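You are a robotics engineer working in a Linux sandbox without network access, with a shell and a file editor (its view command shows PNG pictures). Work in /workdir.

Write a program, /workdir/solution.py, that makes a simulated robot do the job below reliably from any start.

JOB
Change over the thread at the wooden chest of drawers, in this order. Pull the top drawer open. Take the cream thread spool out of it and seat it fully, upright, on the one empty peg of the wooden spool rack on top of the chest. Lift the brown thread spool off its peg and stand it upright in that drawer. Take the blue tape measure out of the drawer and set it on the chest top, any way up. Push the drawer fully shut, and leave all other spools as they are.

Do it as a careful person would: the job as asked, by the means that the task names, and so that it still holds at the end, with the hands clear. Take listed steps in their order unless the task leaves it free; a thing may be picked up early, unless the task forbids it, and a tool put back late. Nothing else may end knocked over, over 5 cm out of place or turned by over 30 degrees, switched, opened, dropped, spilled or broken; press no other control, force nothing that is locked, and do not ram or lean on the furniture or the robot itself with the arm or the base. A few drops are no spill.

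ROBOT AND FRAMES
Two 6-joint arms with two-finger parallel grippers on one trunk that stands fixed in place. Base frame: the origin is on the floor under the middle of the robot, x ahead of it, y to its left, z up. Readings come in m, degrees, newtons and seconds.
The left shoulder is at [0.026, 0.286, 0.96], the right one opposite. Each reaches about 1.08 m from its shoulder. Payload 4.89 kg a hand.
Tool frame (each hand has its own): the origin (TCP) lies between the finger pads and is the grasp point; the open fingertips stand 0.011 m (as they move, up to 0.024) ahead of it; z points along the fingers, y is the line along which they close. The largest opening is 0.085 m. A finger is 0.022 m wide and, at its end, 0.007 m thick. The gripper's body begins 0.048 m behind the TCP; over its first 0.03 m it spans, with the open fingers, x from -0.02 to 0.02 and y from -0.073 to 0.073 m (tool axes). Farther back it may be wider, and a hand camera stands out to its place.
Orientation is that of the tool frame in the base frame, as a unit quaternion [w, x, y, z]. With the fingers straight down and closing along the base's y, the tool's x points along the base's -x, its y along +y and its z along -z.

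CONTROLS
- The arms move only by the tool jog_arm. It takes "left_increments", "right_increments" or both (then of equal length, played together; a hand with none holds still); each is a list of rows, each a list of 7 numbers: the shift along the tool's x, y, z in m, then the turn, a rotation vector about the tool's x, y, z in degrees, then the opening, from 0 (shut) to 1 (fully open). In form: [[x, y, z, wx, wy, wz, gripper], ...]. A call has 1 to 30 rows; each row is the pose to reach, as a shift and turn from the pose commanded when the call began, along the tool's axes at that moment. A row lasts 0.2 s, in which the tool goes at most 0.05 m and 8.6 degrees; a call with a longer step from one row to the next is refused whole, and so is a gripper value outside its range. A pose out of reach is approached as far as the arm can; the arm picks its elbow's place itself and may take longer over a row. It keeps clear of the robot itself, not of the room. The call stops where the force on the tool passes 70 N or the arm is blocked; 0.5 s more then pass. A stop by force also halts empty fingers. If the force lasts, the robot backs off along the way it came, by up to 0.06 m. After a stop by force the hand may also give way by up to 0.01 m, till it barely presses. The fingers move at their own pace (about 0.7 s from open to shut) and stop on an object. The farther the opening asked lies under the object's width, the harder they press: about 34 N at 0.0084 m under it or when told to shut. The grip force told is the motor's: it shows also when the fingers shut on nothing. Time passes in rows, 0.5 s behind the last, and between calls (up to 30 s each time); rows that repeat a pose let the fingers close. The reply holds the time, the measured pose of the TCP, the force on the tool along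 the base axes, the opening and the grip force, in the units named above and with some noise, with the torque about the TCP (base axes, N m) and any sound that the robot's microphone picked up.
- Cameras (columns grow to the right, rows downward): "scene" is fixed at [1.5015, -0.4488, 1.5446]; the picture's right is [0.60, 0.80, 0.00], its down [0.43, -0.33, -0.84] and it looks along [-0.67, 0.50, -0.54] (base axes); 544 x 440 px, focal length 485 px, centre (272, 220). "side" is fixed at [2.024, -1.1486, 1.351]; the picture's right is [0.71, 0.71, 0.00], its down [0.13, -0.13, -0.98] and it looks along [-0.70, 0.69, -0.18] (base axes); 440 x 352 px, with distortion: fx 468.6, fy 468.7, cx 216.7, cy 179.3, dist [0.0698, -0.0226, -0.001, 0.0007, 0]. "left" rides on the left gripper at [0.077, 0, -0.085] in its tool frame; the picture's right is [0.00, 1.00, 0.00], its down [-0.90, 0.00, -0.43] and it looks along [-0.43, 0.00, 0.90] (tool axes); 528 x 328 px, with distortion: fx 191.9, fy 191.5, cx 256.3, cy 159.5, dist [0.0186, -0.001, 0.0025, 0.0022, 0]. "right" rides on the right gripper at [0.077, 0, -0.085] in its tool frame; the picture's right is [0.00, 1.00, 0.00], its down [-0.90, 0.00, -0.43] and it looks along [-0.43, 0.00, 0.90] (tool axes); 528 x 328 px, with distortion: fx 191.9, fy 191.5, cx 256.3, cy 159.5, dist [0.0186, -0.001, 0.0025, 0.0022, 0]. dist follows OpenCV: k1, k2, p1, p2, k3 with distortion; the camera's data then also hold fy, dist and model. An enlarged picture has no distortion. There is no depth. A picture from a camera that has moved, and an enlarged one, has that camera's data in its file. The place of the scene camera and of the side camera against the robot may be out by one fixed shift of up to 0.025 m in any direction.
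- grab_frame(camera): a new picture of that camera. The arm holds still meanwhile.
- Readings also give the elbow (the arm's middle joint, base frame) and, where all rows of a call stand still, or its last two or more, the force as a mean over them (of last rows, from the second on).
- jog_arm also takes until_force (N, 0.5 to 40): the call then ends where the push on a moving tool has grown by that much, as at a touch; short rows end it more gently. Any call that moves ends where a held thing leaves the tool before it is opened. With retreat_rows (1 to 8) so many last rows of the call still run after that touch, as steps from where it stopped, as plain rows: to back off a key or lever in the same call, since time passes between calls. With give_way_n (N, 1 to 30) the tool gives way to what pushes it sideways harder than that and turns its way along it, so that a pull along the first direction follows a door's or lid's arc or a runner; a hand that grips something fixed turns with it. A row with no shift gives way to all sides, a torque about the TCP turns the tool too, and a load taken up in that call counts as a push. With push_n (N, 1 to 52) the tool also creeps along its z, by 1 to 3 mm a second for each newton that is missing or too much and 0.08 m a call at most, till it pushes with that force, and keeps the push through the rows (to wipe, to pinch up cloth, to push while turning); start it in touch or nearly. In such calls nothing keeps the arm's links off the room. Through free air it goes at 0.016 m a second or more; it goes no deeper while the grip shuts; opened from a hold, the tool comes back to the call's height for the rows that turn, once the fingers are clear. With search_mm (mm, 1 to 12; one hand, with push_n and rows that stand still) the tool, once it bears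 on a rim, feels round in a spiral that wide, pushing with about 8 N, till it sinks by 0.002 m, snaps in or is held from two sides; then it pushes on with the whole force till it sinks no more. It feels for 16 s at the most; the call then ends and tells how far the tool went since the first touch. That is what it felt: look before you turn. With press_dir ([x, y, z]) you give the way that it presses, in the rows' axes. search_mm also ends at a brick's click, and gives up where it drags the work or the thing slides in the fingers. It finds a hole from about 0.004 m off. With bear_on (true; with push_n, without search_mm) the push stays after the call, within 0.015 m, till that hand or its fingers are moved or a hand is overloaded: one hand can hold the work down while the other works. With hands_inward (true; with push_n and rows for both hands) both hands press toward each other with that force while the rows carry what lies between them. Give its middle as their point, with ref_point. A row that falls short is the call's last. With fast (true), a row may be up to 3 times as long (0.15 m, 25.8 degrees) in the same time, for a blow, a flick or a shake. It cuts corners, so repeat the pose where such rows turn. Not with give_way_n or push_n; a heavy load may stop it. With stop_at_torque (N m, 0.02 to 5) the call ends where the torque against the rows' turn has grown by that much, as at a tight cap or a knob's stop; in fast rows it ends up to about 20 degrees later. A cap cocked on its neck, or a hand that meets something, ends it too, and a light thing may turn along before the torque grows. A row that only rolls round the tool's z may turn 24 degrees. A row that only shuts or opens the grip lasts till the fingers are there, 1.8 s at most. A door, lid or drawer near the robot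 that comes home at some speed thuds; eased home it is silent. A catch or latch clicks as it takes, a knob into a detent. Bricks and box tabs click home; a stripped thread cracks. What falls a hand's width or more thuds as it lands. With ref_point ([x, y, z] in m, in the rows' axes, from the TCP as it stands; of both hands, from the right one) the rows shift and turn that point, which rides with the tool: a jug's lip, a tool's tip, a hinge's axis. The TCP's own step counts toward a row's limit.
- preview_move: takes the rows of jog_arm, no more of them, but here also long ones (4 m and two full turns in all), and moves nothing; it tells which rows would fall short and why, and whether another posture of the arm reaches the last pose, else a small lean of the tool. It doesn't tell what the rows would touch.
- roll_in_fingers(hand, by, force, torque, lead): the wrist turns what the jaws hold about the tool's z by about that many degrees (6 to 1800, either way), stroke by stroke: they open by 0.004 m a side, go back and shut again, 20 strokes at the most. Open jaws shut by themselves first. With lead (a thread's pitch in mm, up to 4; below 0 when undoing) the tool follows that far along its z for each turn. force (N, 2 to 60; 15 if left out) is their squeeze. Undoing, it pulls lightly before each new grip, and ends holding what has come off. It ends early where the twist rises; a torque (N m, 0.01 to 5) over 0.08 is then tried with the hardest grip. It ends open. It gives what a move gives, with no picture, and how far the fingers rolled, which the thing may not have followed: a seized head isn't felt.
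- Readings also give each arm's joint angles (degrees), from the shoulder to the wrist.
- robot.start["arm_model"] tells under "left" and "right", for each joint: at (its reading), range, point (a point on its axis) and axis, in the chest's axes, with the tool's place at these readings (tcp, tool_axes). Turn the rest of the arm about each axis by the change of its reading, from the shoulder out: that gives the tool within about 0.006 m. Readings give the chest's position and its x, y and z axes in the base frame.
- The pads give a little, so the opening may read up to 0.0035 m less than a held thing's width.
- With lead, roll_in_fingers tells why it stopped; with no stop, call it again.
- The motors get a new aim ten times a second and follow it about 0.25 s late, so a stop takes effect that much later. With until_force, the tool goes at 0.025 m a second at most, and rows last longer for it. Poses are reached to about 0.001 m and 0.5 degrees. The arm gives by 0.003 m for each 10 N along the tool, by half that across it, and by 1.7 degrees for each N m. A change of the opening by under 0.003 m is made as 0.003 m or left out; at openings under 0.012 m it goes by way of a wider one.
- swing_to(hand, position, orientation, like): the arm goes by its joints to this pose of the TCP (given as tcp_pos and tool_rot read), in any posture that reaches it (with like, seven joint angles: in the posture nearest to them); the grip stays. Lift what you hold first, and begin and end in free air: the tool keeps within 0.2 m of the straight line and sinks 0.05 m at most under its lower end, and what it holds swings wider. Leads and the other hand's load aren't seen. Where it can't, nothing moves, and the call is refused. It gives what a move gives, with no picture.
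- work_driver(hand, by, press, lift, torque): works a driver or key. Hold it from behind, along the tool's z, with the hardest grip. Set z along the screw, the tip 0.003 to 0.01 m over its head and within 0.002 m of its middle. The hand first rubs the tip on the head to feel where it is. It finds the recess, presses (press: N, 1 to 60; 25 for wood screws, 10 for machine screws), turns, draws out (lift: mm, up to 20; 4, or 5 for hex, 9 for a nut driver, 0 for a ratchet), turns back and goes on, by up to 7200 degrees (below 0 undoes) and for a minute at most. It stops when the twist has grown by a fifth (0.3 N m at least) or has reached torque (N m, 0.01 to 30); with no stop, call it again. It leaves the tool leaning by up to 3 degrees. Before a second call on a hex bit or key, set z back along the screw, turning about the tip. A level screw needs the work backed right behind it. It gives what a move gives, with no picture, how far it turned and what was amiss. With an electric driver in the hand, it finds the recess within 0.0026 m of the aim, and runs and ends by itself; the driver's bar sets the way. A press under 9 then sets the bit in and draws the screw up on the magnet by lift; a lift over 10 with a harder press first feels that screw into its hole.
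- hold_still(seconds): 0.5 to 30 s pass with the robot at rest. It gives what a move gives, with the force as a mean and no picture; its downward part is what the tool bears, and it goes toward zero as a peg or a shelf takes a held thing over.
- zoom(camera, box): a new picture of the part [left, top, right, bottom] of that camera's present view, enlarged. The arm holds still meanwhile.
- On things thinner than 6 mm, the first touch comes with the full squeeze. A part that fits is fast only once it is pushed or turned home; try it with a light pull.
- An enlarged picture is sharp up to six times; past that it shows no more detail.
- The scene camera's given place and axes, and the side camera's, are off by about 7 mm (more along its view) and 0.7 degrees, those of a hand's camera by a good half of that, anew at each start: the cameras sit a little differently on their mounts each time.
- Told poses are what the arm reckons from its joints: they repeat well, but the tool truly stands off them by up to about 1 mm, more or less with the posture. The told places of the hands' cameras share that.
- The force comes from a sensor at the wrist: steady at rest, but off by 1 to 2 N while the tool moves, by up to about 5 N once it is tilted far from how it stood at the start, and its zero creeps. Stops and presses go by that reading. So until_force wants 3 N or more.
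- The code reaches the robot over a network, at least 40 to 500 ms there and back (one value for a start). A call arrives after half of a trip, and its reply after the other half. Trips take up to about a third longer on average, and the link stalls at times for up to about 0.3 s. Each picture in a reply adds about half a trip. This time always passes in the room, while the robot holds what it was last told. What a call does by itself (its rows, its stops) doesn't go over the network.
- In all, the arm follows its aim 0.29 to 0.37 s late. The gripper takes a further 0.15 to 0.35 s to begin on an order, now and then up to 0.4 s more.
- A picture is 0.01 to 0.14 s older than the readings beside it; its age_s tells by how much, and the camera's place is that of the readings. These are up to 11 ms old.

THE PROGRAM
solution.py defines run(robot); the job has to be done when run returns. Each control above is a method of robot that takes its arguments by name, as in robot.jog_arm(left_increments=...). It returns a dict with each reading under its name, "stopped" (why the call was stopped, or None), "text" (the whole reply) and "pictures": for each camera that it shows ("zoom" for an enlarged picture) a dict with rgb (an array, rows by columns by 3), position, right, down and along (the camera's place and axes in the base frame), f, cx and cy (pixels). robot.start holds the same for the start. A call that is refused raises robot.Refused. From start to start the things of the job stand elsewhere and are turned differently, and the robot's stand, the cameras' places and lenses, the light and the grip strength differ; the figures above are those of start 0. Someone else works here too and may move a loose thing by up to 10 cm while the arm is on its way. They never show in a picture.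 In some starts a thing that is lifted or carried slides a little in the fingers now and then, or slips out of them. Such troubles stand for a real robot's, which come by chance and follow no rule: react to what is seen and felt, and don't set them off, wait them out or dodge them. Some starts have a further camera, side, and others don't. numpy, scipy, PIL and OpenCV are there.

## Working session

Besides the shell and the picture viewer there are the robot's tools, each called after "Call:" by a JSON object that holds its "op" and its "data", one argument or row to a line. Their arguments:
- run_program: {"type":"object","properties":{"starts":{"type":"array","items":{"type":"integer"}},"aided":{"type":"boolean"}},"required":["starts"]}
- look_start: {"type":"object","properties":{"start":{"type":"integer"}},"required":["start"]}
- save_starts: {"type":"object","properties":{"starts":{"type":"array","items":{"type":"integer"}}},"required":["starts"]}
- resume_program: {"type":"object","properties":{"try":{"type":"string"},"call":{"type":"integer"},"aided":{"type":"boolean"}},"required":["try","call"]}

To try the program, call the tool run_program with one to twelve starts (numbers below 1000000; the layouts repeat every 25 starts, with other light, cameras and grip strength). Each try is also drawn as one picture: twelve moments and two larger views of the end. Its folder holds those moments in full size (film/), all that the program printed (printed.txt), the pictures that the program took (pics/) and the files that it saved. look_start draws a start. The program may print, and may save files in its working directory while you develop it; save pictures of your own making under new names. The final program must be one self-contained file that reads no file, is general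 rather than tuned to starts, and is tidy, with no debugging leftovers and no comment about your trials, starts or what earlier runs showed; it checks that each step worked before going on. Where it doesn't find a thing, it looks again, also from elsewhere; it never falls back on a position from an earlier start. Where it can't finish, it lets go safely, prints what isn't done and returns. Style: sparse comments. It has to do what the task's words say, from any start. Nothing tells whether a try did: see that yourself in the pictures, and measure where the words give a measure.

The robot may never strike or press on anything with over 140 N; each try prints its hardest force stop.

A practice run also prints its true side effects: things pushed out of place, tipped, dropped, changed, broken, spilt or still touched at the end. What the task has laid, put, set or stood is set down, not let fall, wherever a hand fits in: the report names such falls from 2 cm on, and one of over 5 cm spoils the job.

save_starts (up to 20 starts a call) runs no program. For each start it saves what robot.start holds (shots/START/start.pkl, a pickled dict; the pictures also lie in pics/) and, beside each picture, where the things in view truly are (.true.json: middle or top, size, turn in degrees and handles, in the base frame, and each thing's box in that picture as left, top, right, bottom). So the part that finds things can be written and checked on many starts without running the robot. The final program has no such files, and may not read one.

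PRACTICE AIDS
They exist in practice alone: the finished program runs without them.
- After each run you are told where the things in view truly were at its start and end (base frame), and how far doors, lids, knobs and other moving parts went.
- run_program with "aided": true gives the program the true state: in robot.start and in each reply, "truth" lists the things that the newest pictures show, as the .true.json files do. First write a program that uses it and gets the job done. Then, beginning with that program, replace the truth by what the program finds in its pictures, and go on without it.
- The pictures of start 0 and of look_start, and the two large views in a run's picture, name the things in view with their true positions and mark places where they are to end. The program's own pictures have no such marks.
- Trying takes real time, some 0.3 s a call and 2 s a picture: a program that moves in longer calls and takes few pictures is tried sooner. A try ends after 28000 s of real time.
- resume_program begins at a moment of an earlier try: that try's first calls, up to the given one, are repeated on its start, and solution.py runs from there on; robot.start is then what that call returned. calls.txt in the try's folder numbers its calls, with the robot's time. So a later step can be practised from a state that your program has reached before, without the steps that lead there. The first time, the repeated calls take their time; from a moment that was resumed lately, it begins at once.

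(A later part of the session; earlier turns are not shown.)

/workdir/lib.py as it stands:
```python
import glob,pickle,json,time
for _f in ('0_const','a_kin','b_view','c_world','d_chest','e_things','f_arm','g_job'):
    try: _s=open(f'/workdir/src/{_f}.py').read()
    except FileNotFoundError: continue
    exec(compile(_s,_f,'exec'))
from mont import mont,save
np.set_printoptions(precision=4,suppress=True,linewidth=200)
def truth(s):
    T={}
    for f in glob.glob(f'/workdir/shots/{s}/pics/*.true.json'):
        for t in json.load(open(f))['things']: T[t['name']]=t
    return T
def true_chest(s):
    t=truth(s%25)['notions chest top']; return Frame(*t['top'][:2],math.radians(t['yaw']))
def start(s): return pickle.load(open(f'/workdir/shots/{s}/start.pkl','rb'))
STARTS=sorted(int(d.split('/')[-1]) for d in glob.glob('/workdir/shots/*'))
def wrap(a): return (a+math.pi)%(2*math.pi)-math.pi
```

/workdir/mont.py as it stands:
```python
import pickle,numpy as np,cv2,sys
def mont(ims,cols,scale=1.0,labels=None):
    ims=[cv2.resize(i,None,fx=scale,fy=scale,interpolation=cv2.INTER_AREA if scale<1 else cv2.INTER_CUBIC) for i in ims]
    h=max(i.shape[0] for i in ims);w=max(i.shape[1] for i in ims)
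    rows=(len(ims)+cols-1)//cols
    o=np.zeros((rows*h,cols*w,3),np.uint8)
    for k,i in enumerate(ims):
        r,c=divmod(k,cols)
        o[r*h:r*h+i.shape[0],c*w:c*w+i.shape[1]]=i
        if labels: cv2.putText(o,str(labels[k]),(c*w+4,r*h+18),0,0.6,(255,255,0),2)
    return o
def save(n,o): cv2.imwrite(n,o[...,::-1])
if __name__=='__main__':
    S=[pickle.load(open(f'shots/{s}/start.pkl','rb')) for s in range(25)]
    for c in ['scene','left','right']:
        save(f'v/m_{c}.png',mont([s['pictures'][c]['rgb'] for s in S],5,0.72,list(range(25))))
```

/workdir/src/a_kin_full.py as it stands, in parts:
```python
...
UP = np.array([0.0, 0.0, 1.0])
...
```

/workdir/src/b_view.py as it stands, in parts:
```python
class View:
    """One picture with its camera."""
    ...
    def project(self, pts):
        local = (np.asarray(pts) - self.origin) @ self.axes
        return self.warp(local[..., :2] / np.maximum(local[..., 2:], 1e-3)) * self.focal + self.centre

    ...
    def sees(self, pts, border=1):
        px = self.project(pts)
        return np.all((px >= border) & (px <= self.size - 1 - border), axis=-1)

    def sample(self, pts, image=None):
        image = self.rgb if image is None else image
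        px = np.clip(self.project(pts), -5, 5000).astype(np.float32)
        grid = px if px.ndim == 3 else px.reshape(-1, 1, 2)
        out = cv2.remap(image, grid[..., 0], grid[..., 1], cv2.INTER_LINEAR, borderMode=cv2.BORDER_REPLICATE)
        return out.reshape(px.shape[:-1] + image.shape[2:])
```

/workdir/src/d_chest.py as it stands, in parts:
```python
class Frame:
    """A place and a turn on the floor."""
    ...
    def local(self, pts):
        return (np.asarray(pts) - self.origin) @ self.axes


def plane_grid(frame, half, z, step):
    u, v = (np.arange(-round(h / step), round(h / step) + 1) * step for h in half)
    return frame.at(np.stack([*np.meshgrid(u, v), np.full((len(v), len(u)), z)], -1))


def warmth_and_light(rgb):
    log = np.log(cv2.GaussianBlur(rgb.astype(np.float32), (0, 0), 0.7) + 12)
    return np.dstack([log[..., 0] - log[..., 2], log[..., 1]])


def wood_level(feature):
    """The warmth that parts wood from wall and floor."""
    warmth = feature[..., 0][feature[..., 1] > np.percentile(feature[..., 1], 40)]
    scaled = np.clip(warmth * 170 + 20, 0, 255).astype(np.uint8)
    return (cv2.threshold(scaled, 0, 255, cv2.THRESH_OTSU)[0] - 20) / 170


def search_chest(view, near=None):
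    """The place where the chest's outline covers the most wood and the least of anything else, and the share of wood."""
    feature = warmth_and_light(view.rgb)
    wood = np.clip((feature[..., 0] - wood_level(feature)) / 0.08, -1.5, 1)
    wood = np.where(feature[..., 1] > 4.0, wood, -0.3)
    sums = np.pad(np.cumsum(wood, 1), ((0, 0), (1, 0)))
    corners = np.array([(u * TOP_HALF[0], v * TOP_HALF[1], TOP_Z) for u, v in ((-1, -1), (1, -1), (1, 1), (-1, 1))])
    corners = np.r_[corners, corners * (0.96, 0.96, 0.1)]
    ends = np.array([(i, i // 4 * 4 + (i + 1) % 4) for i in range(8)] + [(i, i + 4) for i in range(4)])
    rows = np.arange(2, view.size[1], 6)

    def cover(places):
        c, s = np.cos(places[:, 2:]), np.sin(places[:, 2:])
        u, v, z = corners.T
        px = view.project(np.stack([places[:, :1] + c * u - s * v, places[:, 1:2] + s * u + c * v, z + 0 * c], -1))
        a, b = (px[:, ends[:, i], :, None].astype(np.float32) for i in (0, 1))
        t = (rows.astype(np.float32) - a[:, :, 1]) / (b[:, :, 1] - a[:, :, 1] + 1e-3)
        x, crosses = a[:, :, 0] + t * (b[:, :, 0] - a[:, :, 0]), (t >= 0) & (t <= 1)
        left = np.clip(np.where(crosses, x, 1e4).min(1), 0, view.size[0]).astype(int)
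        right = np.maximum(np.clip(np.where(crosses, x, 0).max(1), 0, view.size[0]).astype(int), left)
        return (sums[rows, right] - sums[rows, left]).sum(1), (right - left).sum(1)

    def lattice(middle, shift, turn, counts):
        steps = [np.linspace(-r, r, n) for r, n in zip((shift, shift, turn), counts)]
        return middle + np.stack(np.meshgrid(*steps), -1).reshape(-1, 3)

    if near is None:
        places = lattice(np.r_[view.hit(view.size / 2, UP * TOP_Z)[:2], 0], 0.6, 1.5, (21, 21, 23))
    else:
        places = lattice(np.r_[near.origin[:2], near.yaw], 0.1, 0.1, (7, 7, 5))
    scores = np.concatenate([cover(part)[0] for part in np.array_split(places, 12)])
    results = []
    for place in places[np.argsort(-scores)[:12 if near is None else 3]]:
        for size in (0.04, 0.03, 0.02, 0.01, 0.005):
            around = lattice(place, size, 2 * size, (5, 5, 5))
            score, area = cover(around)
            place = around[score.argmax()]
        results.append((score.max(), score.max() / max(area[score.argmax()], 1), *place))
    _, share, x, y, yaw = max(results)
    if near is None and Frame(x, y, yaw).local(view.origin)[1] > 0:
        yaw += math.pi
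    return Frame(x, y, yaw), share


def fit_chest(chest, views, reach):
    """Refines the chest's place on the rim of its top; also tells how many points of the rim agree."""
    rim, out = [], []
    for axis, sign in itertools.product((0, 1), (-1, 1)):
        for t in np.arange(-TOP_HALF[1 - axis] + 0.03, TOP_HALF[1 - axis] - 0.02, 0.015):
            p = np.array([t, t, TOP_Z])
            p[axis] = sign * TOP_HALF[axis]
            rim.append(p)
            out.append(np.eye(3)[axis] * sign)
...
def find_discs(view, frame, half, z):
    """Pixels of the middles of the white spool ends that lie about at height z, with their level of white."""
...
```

View /workdir/v/a.png

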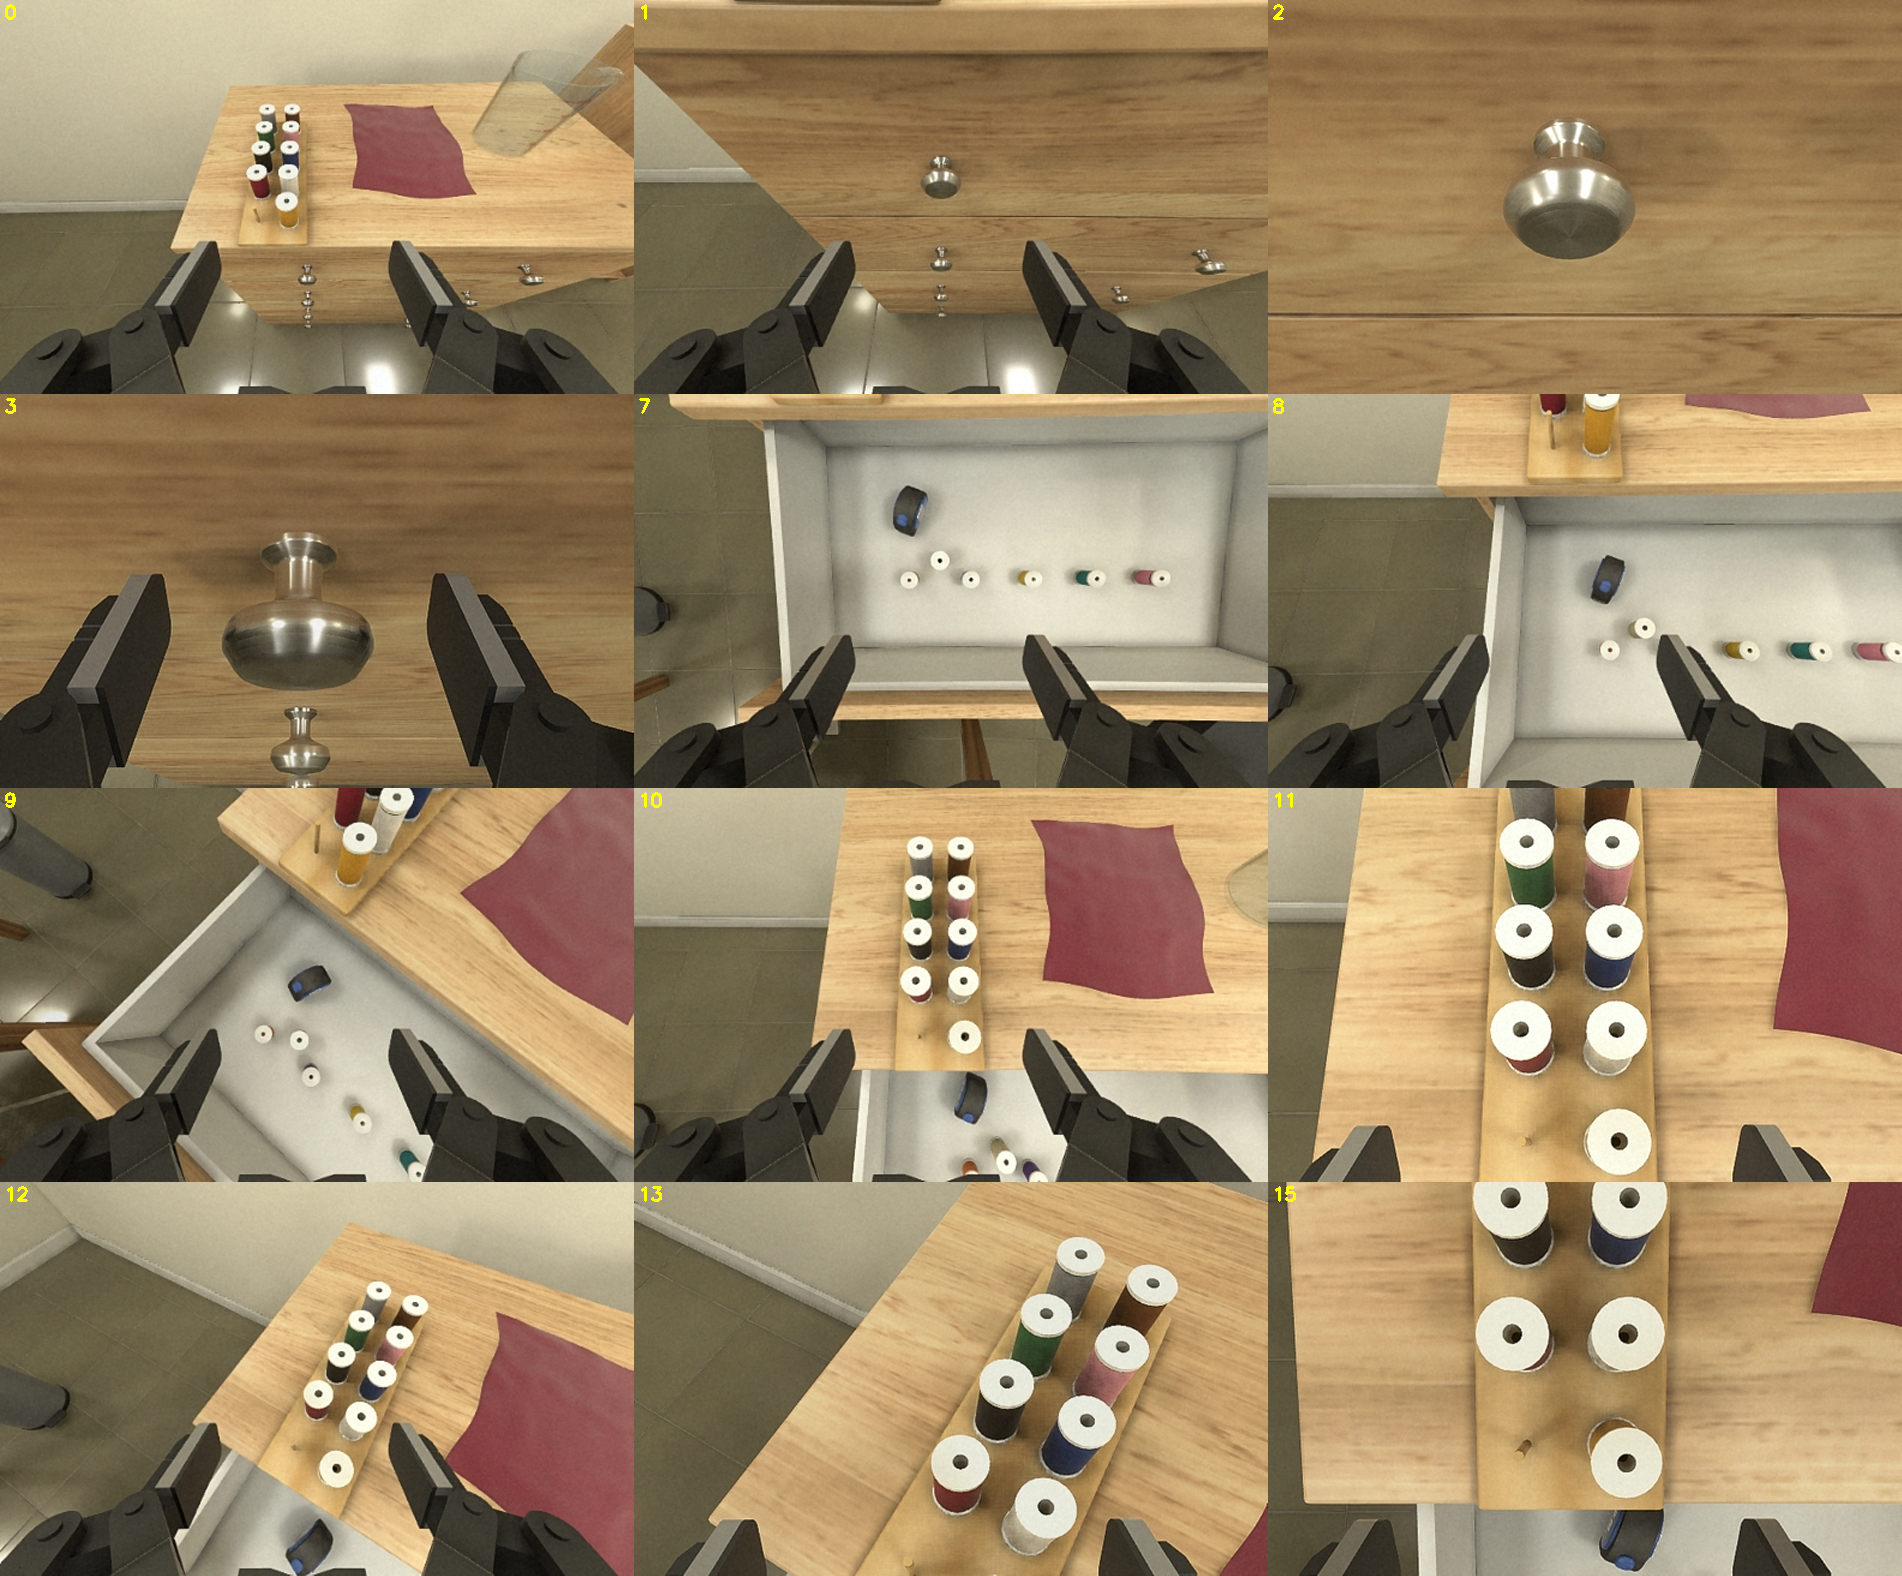

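```bash
cd /workdir; cp src/d_chest.py src/old_d_chest.py; python3 - <<'E'
s=open('src/d_chest.py').read()
a=s.index('def search_chest'); b=s.index('def fit_chest')
new='''def search_chest(view, near=None):
    """Places for the chest, best first, at which wood ends along the rim of its top and fills its body."""
    feature = warmth_and_light(view.rgb)
    other = ((feature[..., 0] < wood_level(feature)) & (feature[..., 1] > 4.0)).astype(np.float32)
    if near is None:
        middle, reach, yaws = view.hit(view.size / 2, UP * TOP_Z), 0.6, np.radians(np.arange(0, 180, 2.5))
    else:
        middle, reach, yaws = near.origin, 0.12, near.yaw + np.radians(np.arange(-8, 9))
    step, n = 0.0125, round(reach / 0.0125)
    nu, nv = np.round(TOP_HALF / step).astype(int)

    def around(image, du=0, dv=0):
        row, col = image.shape[0] // 2 + dv, image.shape[1] // 2 + du
        return image[row - n:row + n + 1, col - n:col + n + 1]

    found = []
    for yaw in yaws:
        grid = plane_grid(Frame(*middle[:2], yaw), TOP_HALF + reach + step, TOP_Z, step)
        flat, seen = view.sample(grid, feature / np.float32([0.2, 0.4])), view.sees(grid)
        score = 0
        for axis, box, du, dv in ((1, (1, 2 * nv - 1), nu, 0), (0, (2 * nu - 1, 1), 0, nv)):
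            rise = np.clip(np.roll(flat, -1, axis) - np.roll(flat, 1, axis), -1, 1).sum(-1) * seen
            rise = cv2.blur(rise, box)
            score += np.sqrt(np.maximum(around(rise, -du, -dv), 0)) + np.sqrt(np.maximum(-around(rise, du, dv), 0))
        for drop in (0, 0.25, 0.5):
            cut = grid - UP * drop
            foreign = np.where(view.sees(cut), view.sample(cut, other), np.float32(0.05))
            score *= np.exp(-2 * around(cv2.blur(foreign, (2 * nu - 3, 2 * nv - 3))))
        row, col = np.unravel_index(score.argmax(), score.shape)
        chest = Frame(*around(grid)[row, col, :2], yaw)
        facing_away = chest.local(np.zeros(3))[1] > 0
        found.append((score.max(), Frame(*chest.origin[:2], yaw + math.pi * facing_away)))
    return sorted(found, key=lambda f: -f[0])


'''
open('src/d_chest.py','w').write(s[:a]+new+s[b:])
E
cat > t7.py <<'E'
from lib import *
for s in STARTS:
    st=start(s); v=View(st['pictures']['scene']); T=true_chest(s); t0=time.time()
    F=search_chest(v); t1=time.time(); sc,c=F[0]
    oth=[f[0] for f in F if abs(wrap(f[1].yaw-c.yaw))>0.2 or np.linalg.norm(f[1].origin-c.origin)>.1]
    print(s,round(sc,2),round(oth[0],2),(T.local(c.origin)[:2]*1000).round(),round(math.degrees(wrap(c.yaw-T.yaw)),1),round(t1-t0,1))
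E
python3 t7.py | paste - - -
```

```text
0 2.03 1.97 [ -37. -156.] -27.5 2.8	1 3.3 1.73 [ -7. -31.] 0.0 2.9	2 2.72 1.81 [-45.  -7.] 0.0 2.9
3 2.43 2.26 [-13.  17.] 0.0 2.8	4 3.04 2.06 [-11.  23.] 0.0 2.8	5 3.58 2.03 [-16.  11.] 0.0 2.8
6 2.91 2.15 [-19. -17.] 0.0 2.3	7 3.0 2.51 [-2.  7.] 0.0 2.7	8 2.71 1.67 [-15.  -6.] 2.5 2.1
9 2.74 2.32 [14. 13.] 0.0 2.7	10 3.07 2.8 [-4. 10.] 0.0 2.3	11 3.31 2.04 [ -7. -30.] 0.0 2.3
12 3.07 2.3 [ 9. 36.] 0.0 2.2	13 2.98 1.84 [-17.  18.] 0.0 2.2	14 3.43 2.55 [ -9. -37.] 2.5 2.3
15 2.69 2.12 [23. 18.] 0.0 2.2	16 2.68 2.06 [-2. 34.] 0.0 2.7	17 2.66 2.33 [-42. -28.] 0.0 2.0
18 3.13 1.95 [ 49. -27.] 2.5 1.9	19 3.57 2.43 [ 14. -10.] 0.0 1.9	20 2.98 1.9 [-3.  8.] 0.0 2.0
21 2.7 1.76 [-6. 27.] 0.0 2.6	22 2.93 2.25 [10. -7.] 0.0 2.0	23 2.76 1.68 [9. 8.] -2.5 2.0
24 2.6 2.0 [  2. -14.] 0.0 1.9	25 3.36 1.87 [  4. -16.] 0.0 1.9	26 2.0 1.93 [  18. -270.] 12.5 1.9
30 3.82 2.1 [  2. -19.] 0.0 2.0	31 3.45 2.28 [11.  9.] 0.0 2.5	33 3.48 2.08 [-7. 68.] 0.0 1.9
38 3.35 2.05 [27. -4.] 0.0 1.9	43 2.86 2.02 [19. 14.] 0.0 1.8	44 2.95 1.74 [-3. 18.] 0.0 1.8
46 3.58 2.37 [-13. -24.] 0.0 1.9	48 3.78 2.45 [7. 2.] 0.0 2.1	49 2.64 1.7 [-16.   0.] 0.0 2.2
52 2.79 1.69 [-15.  -7.] 0.0 2.0	55 3.01 1.84 [22. -9.] 0.0 2.0	56 2.43 1.97 [14. 11.] 0.0 2.4
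61 3.27 1.92 [-15.  22.] 0.0 2.3	63 2.87 1.87 [26. 22.] 0.0 2.0	68 3.61 2.04 [ 5. 11.] 0.0 2.2
74 2.56 1.91 [-6. 14.] 0.0 2.3	81 2.4 1.78 [-36. -38.] 0.0 2.0	99 3.32 1.91 [ -9. -12.] 0.0 2.0
```

```bash
cd /workdir; python3 - <<'E'
s=open('src/d_chest.py').read()
old=s[s.index("        flat, seen = view.sample(grid, feature / np"):s.index("        for drop in (0, 0.25, 0.5):")]
new='''        flat, seen = view.sample(grid, feature / np.float32([0.2, 0.4])), view.sees(grid)
        beyond, score = view.sample(grid, other) * seen, 0
        for axis, box, du, dv in ((1, (1, 2 * nv - 1), nu, 0), (0, (2 * nu - 1, 1), 0, nv)):
            rise = np.clip(np.roll(flat, -1, axis) - np.roll(flat, 1, axis), -1, 1).sum(-1) * seen
            for sign in (-1, 1):
                edge = around(cv2.blur(-sign * rise, box), sign * du, sign * dv)
                free = around(cv2.blur(np.roll(beyond, -sign, axis), box), sign * du, sign * dv)
                score += np.sqrt(np.maximum(edge, 0)) * (1 + free ** 2)
'''
open('src/d_chest.py','w').write(s.replace(old,new))
E
python3 t7.py | paste - - -
```

```text
0 3.05 3.05 [-60.  39.] -2.5 3.1	1 5.21 2.02 [ -7. -31.] 0.0 3.5	2 3.68 2.35 [-45.  -7.] 0.0 3.3
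3 3.3 2.5 [-13.  17.] 0.0 3.4	4 4.03 2.49 [-11.  23.] 0.0 3.3	5 5.69 2.46 [-16.  11.] 0.0 3.2
6 4.34 2.93 [-24. -15.] -2.5 2.7	7 4.31 3.62 [-17.  17.] -2.5 2.6	8 4.04 2.55 [-16. -11.] 0.0 2.8
9 3.55 2.56 [14. 13.] 0.0 2.1	10 4.81 3.36 [-4. 10.] 0.0 2.5	11 5.27 2.5 [ -7. -30.] 0.0 2.4
12 4.82 3.16 [ 9. 36.] 0.0 2.6	13 4.41 2.73 [-30.  18.] 0.0 2.5	14 5.35 3.35 [-13. -39.] 0.0 2.7
15 3.97 3.38 [21. 27.] -2.5 2.2	16 3.67 2.15 [-2. 34.] 0.0 2.3	17 3.61 2.5 [-42. -28.] 0.0 2.2
18 4.78 2.49 [ 45. -26.] 0.0 2.2	19 6.48 4.45 [14.  3.] 0.0 2.2	20 3.99 2.48 [-3.  8.] 0.0 2.2
21 4.01 2.68 [-6. 27.] 0.0 2.1	22 4.44 3.4 [10. -7.] 0.0 2.2	23 4.54 2.28 [15. 16.] 0.0 2.2
24 3.52 2.79 [  2. -14.] 0.0 3.1	25 5.33 3.11 [  4. -16.] 0.0 2.1	26 2.97 2.81 [-5. 49.] 0.0 2.0
30 5.99 2.6 [-11. -19.] 0.0 2.3	31 5.38 2.72 [11.  9.] 0.0 2.0	33 5.62 2.97 [-7. 68.] 0.0 2.1
38 5.06 2.88 [15.  8.] 0.0 2.1	43 4.33 2.64 [19. 14.] 0.0 2.1	44 4.34 2.5 [-3. 18.] 0.0 2.1
46 5.83 3.28 [-13. -24.] 0.0 2.3	48 6.0 3.44 [ 7. 15.] 0.0 2.0	49 3.5 2.02 [-16.   0.] 0.0 2.0
52 3.88 2.5 [-15.  -7.] 0.0 2.0	55 4.5 2.54 [22. -9.] 0.0 2.0	56 3.3 2.69 [14. 11.] 0.0 2.0
61 5.19 2.42 [-15.  10.] 0.0 2.0	63 3.8 2.8 [15. 31.] 2.5 2.0	68 5.73 2.73 [-8. 11.] 0.0 2.0
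74 3.4 2.58 [-6. 14.] 0.0 2.1	81 3.35 2.47 [-36. -38.] 0.0 2.2	99 5.16 3.49 [  4. -12.] 0.0 2.4
```

```bash
cd /workdir; cat > t9.py <<'E'
from lib import *
P=pickle.load(open('runs/006_start3/pics.pkl','rb')); T=true_chest(3)
for a,b in ((10,11),(12,13),(14,15)):
    o=[]
    for i in (a,b):
        v=View(P[i]['pic']); px=find_discs(v,T,TOP_HALF,1.016); o.append(T.local(v.hit(px,UP*1.016)))
    d=o[1][:,None]-o[0]; j=np.linalg.norm(d,axis=2).argmin(1)
    print(len(o[0]),len(o[1]),(d[np.arange(len(j)),j][:,:2]*1000).round(2).tolist())
print({k:v for k,v in P[11]['pic'].items() if k!='rgb'},P[11]['pic']['rgb'].shape)
print({k:v for k,v in P[10]['pic'].items() if k!='rgb'})
print(start(3)['arm_model']['left']['range'],start(3)['arm_model']['right']['range'])
for i in (7,8,9):
    v=View(P[i]['pic']); F=Frame(*T.at(0,-.343,0)[:2],T.yaw); px=find_discs(v,F,(.35,.19),.815); print(F.local(v.hit(px,UP*.812))[:,:2].round(3).tolist())
ims=[]
for i in (7,8,9,10,12,15):
    v=View(P[i]['pic']); c=v.project(np.array([.782,.346,.803])).astype(int); r=int(v.focal[0]*.06/np.linalg.norm(v.origin-[.782,.346,.803]))
    im=cv2.getRectSubPix(v.rgb,(2*r,2*r),(float(c[0]),float(c[1]))); ims.append(cv2.resize(im,(260,260),interpolation=cv2.INTER_CUBIC))
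save('v/a.png',mont(ims,6))
E
python3 t9.py
```

```text
9 7 [[-0.08, 0.22], [-0.03, 0.2], [-0.09, 0.21], [-0.03, 0.09], [-0.15, 0.0], [-0.01, 0.1], [-0.11, 0.11]]
9 8 [[-0.07, -0.01], [-0.09, 0.12], [-0.07, 0.18], [0.04, 0.07], [-0.12, 0.12], [-0.03, -0.02], [-0.23, 0.11], [0.01, -0.03]]
5 3 [[-0.02, 0.2], [0.07, 0.09], [-0.04, 0.05]]
{'position': array([0.8843, 0.3185, 1.2344]), 'right': array([-0.7044, -0.7098,  0.0072]), 'down': array([-0.6886,  0.6809, -0.2492]), 'along': array([ 0.1719, -0.1805, -0.9684]), 'f': 384.5, 'cx': 253.8, 'cy': 199.4, 'age_s': 0.047} (328, 528, 3)
{'position': array([0.8844, 0.3185, 1.2343]), 'right': array([-0.7047, -0.7095,  0.0074]), 'down': array([-0.6884,  0.6813, -0.249 ]), 'along': array([ 0.1716, -0.1805, -0.9685]), 'f': 191.9, 'cx': 256.3, 'cy': 159.5, 'fy': 191.5, 'dist': array([ 0.0186, -0.001 ,  0.0025,  0.0022,  0.    ]), 'model': 'radial', 'age_s': 0.02}
[[-170.0, 170.0], [-95.0, 112.0], [0.0, 0.0], [2.0, 164.0], [-66.0, 273.0], [-170.0, 170.0], [-175.0, 175.0]] [[-170.0, 170.0], [-95.0, 112.0], [0.0, 0.0], [2.0, 164.0], [-66.0, 273.0], [-170.0, 170.0], [-175.0, 175.0]]
[[-0.1, -0.059], [0.002, -0.059], [0.103, -0.059], [0.204, -0.059], [-0.151, -0.028]]
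[[-0.2, -0.06], [0.002, -0.06], [0.103, -0.06], [-0.146, -0.028]]
[[-0.197, -0.061], [-0.096, -0.061], [0.005, -0.061], [-0.146, -0.03]]
```

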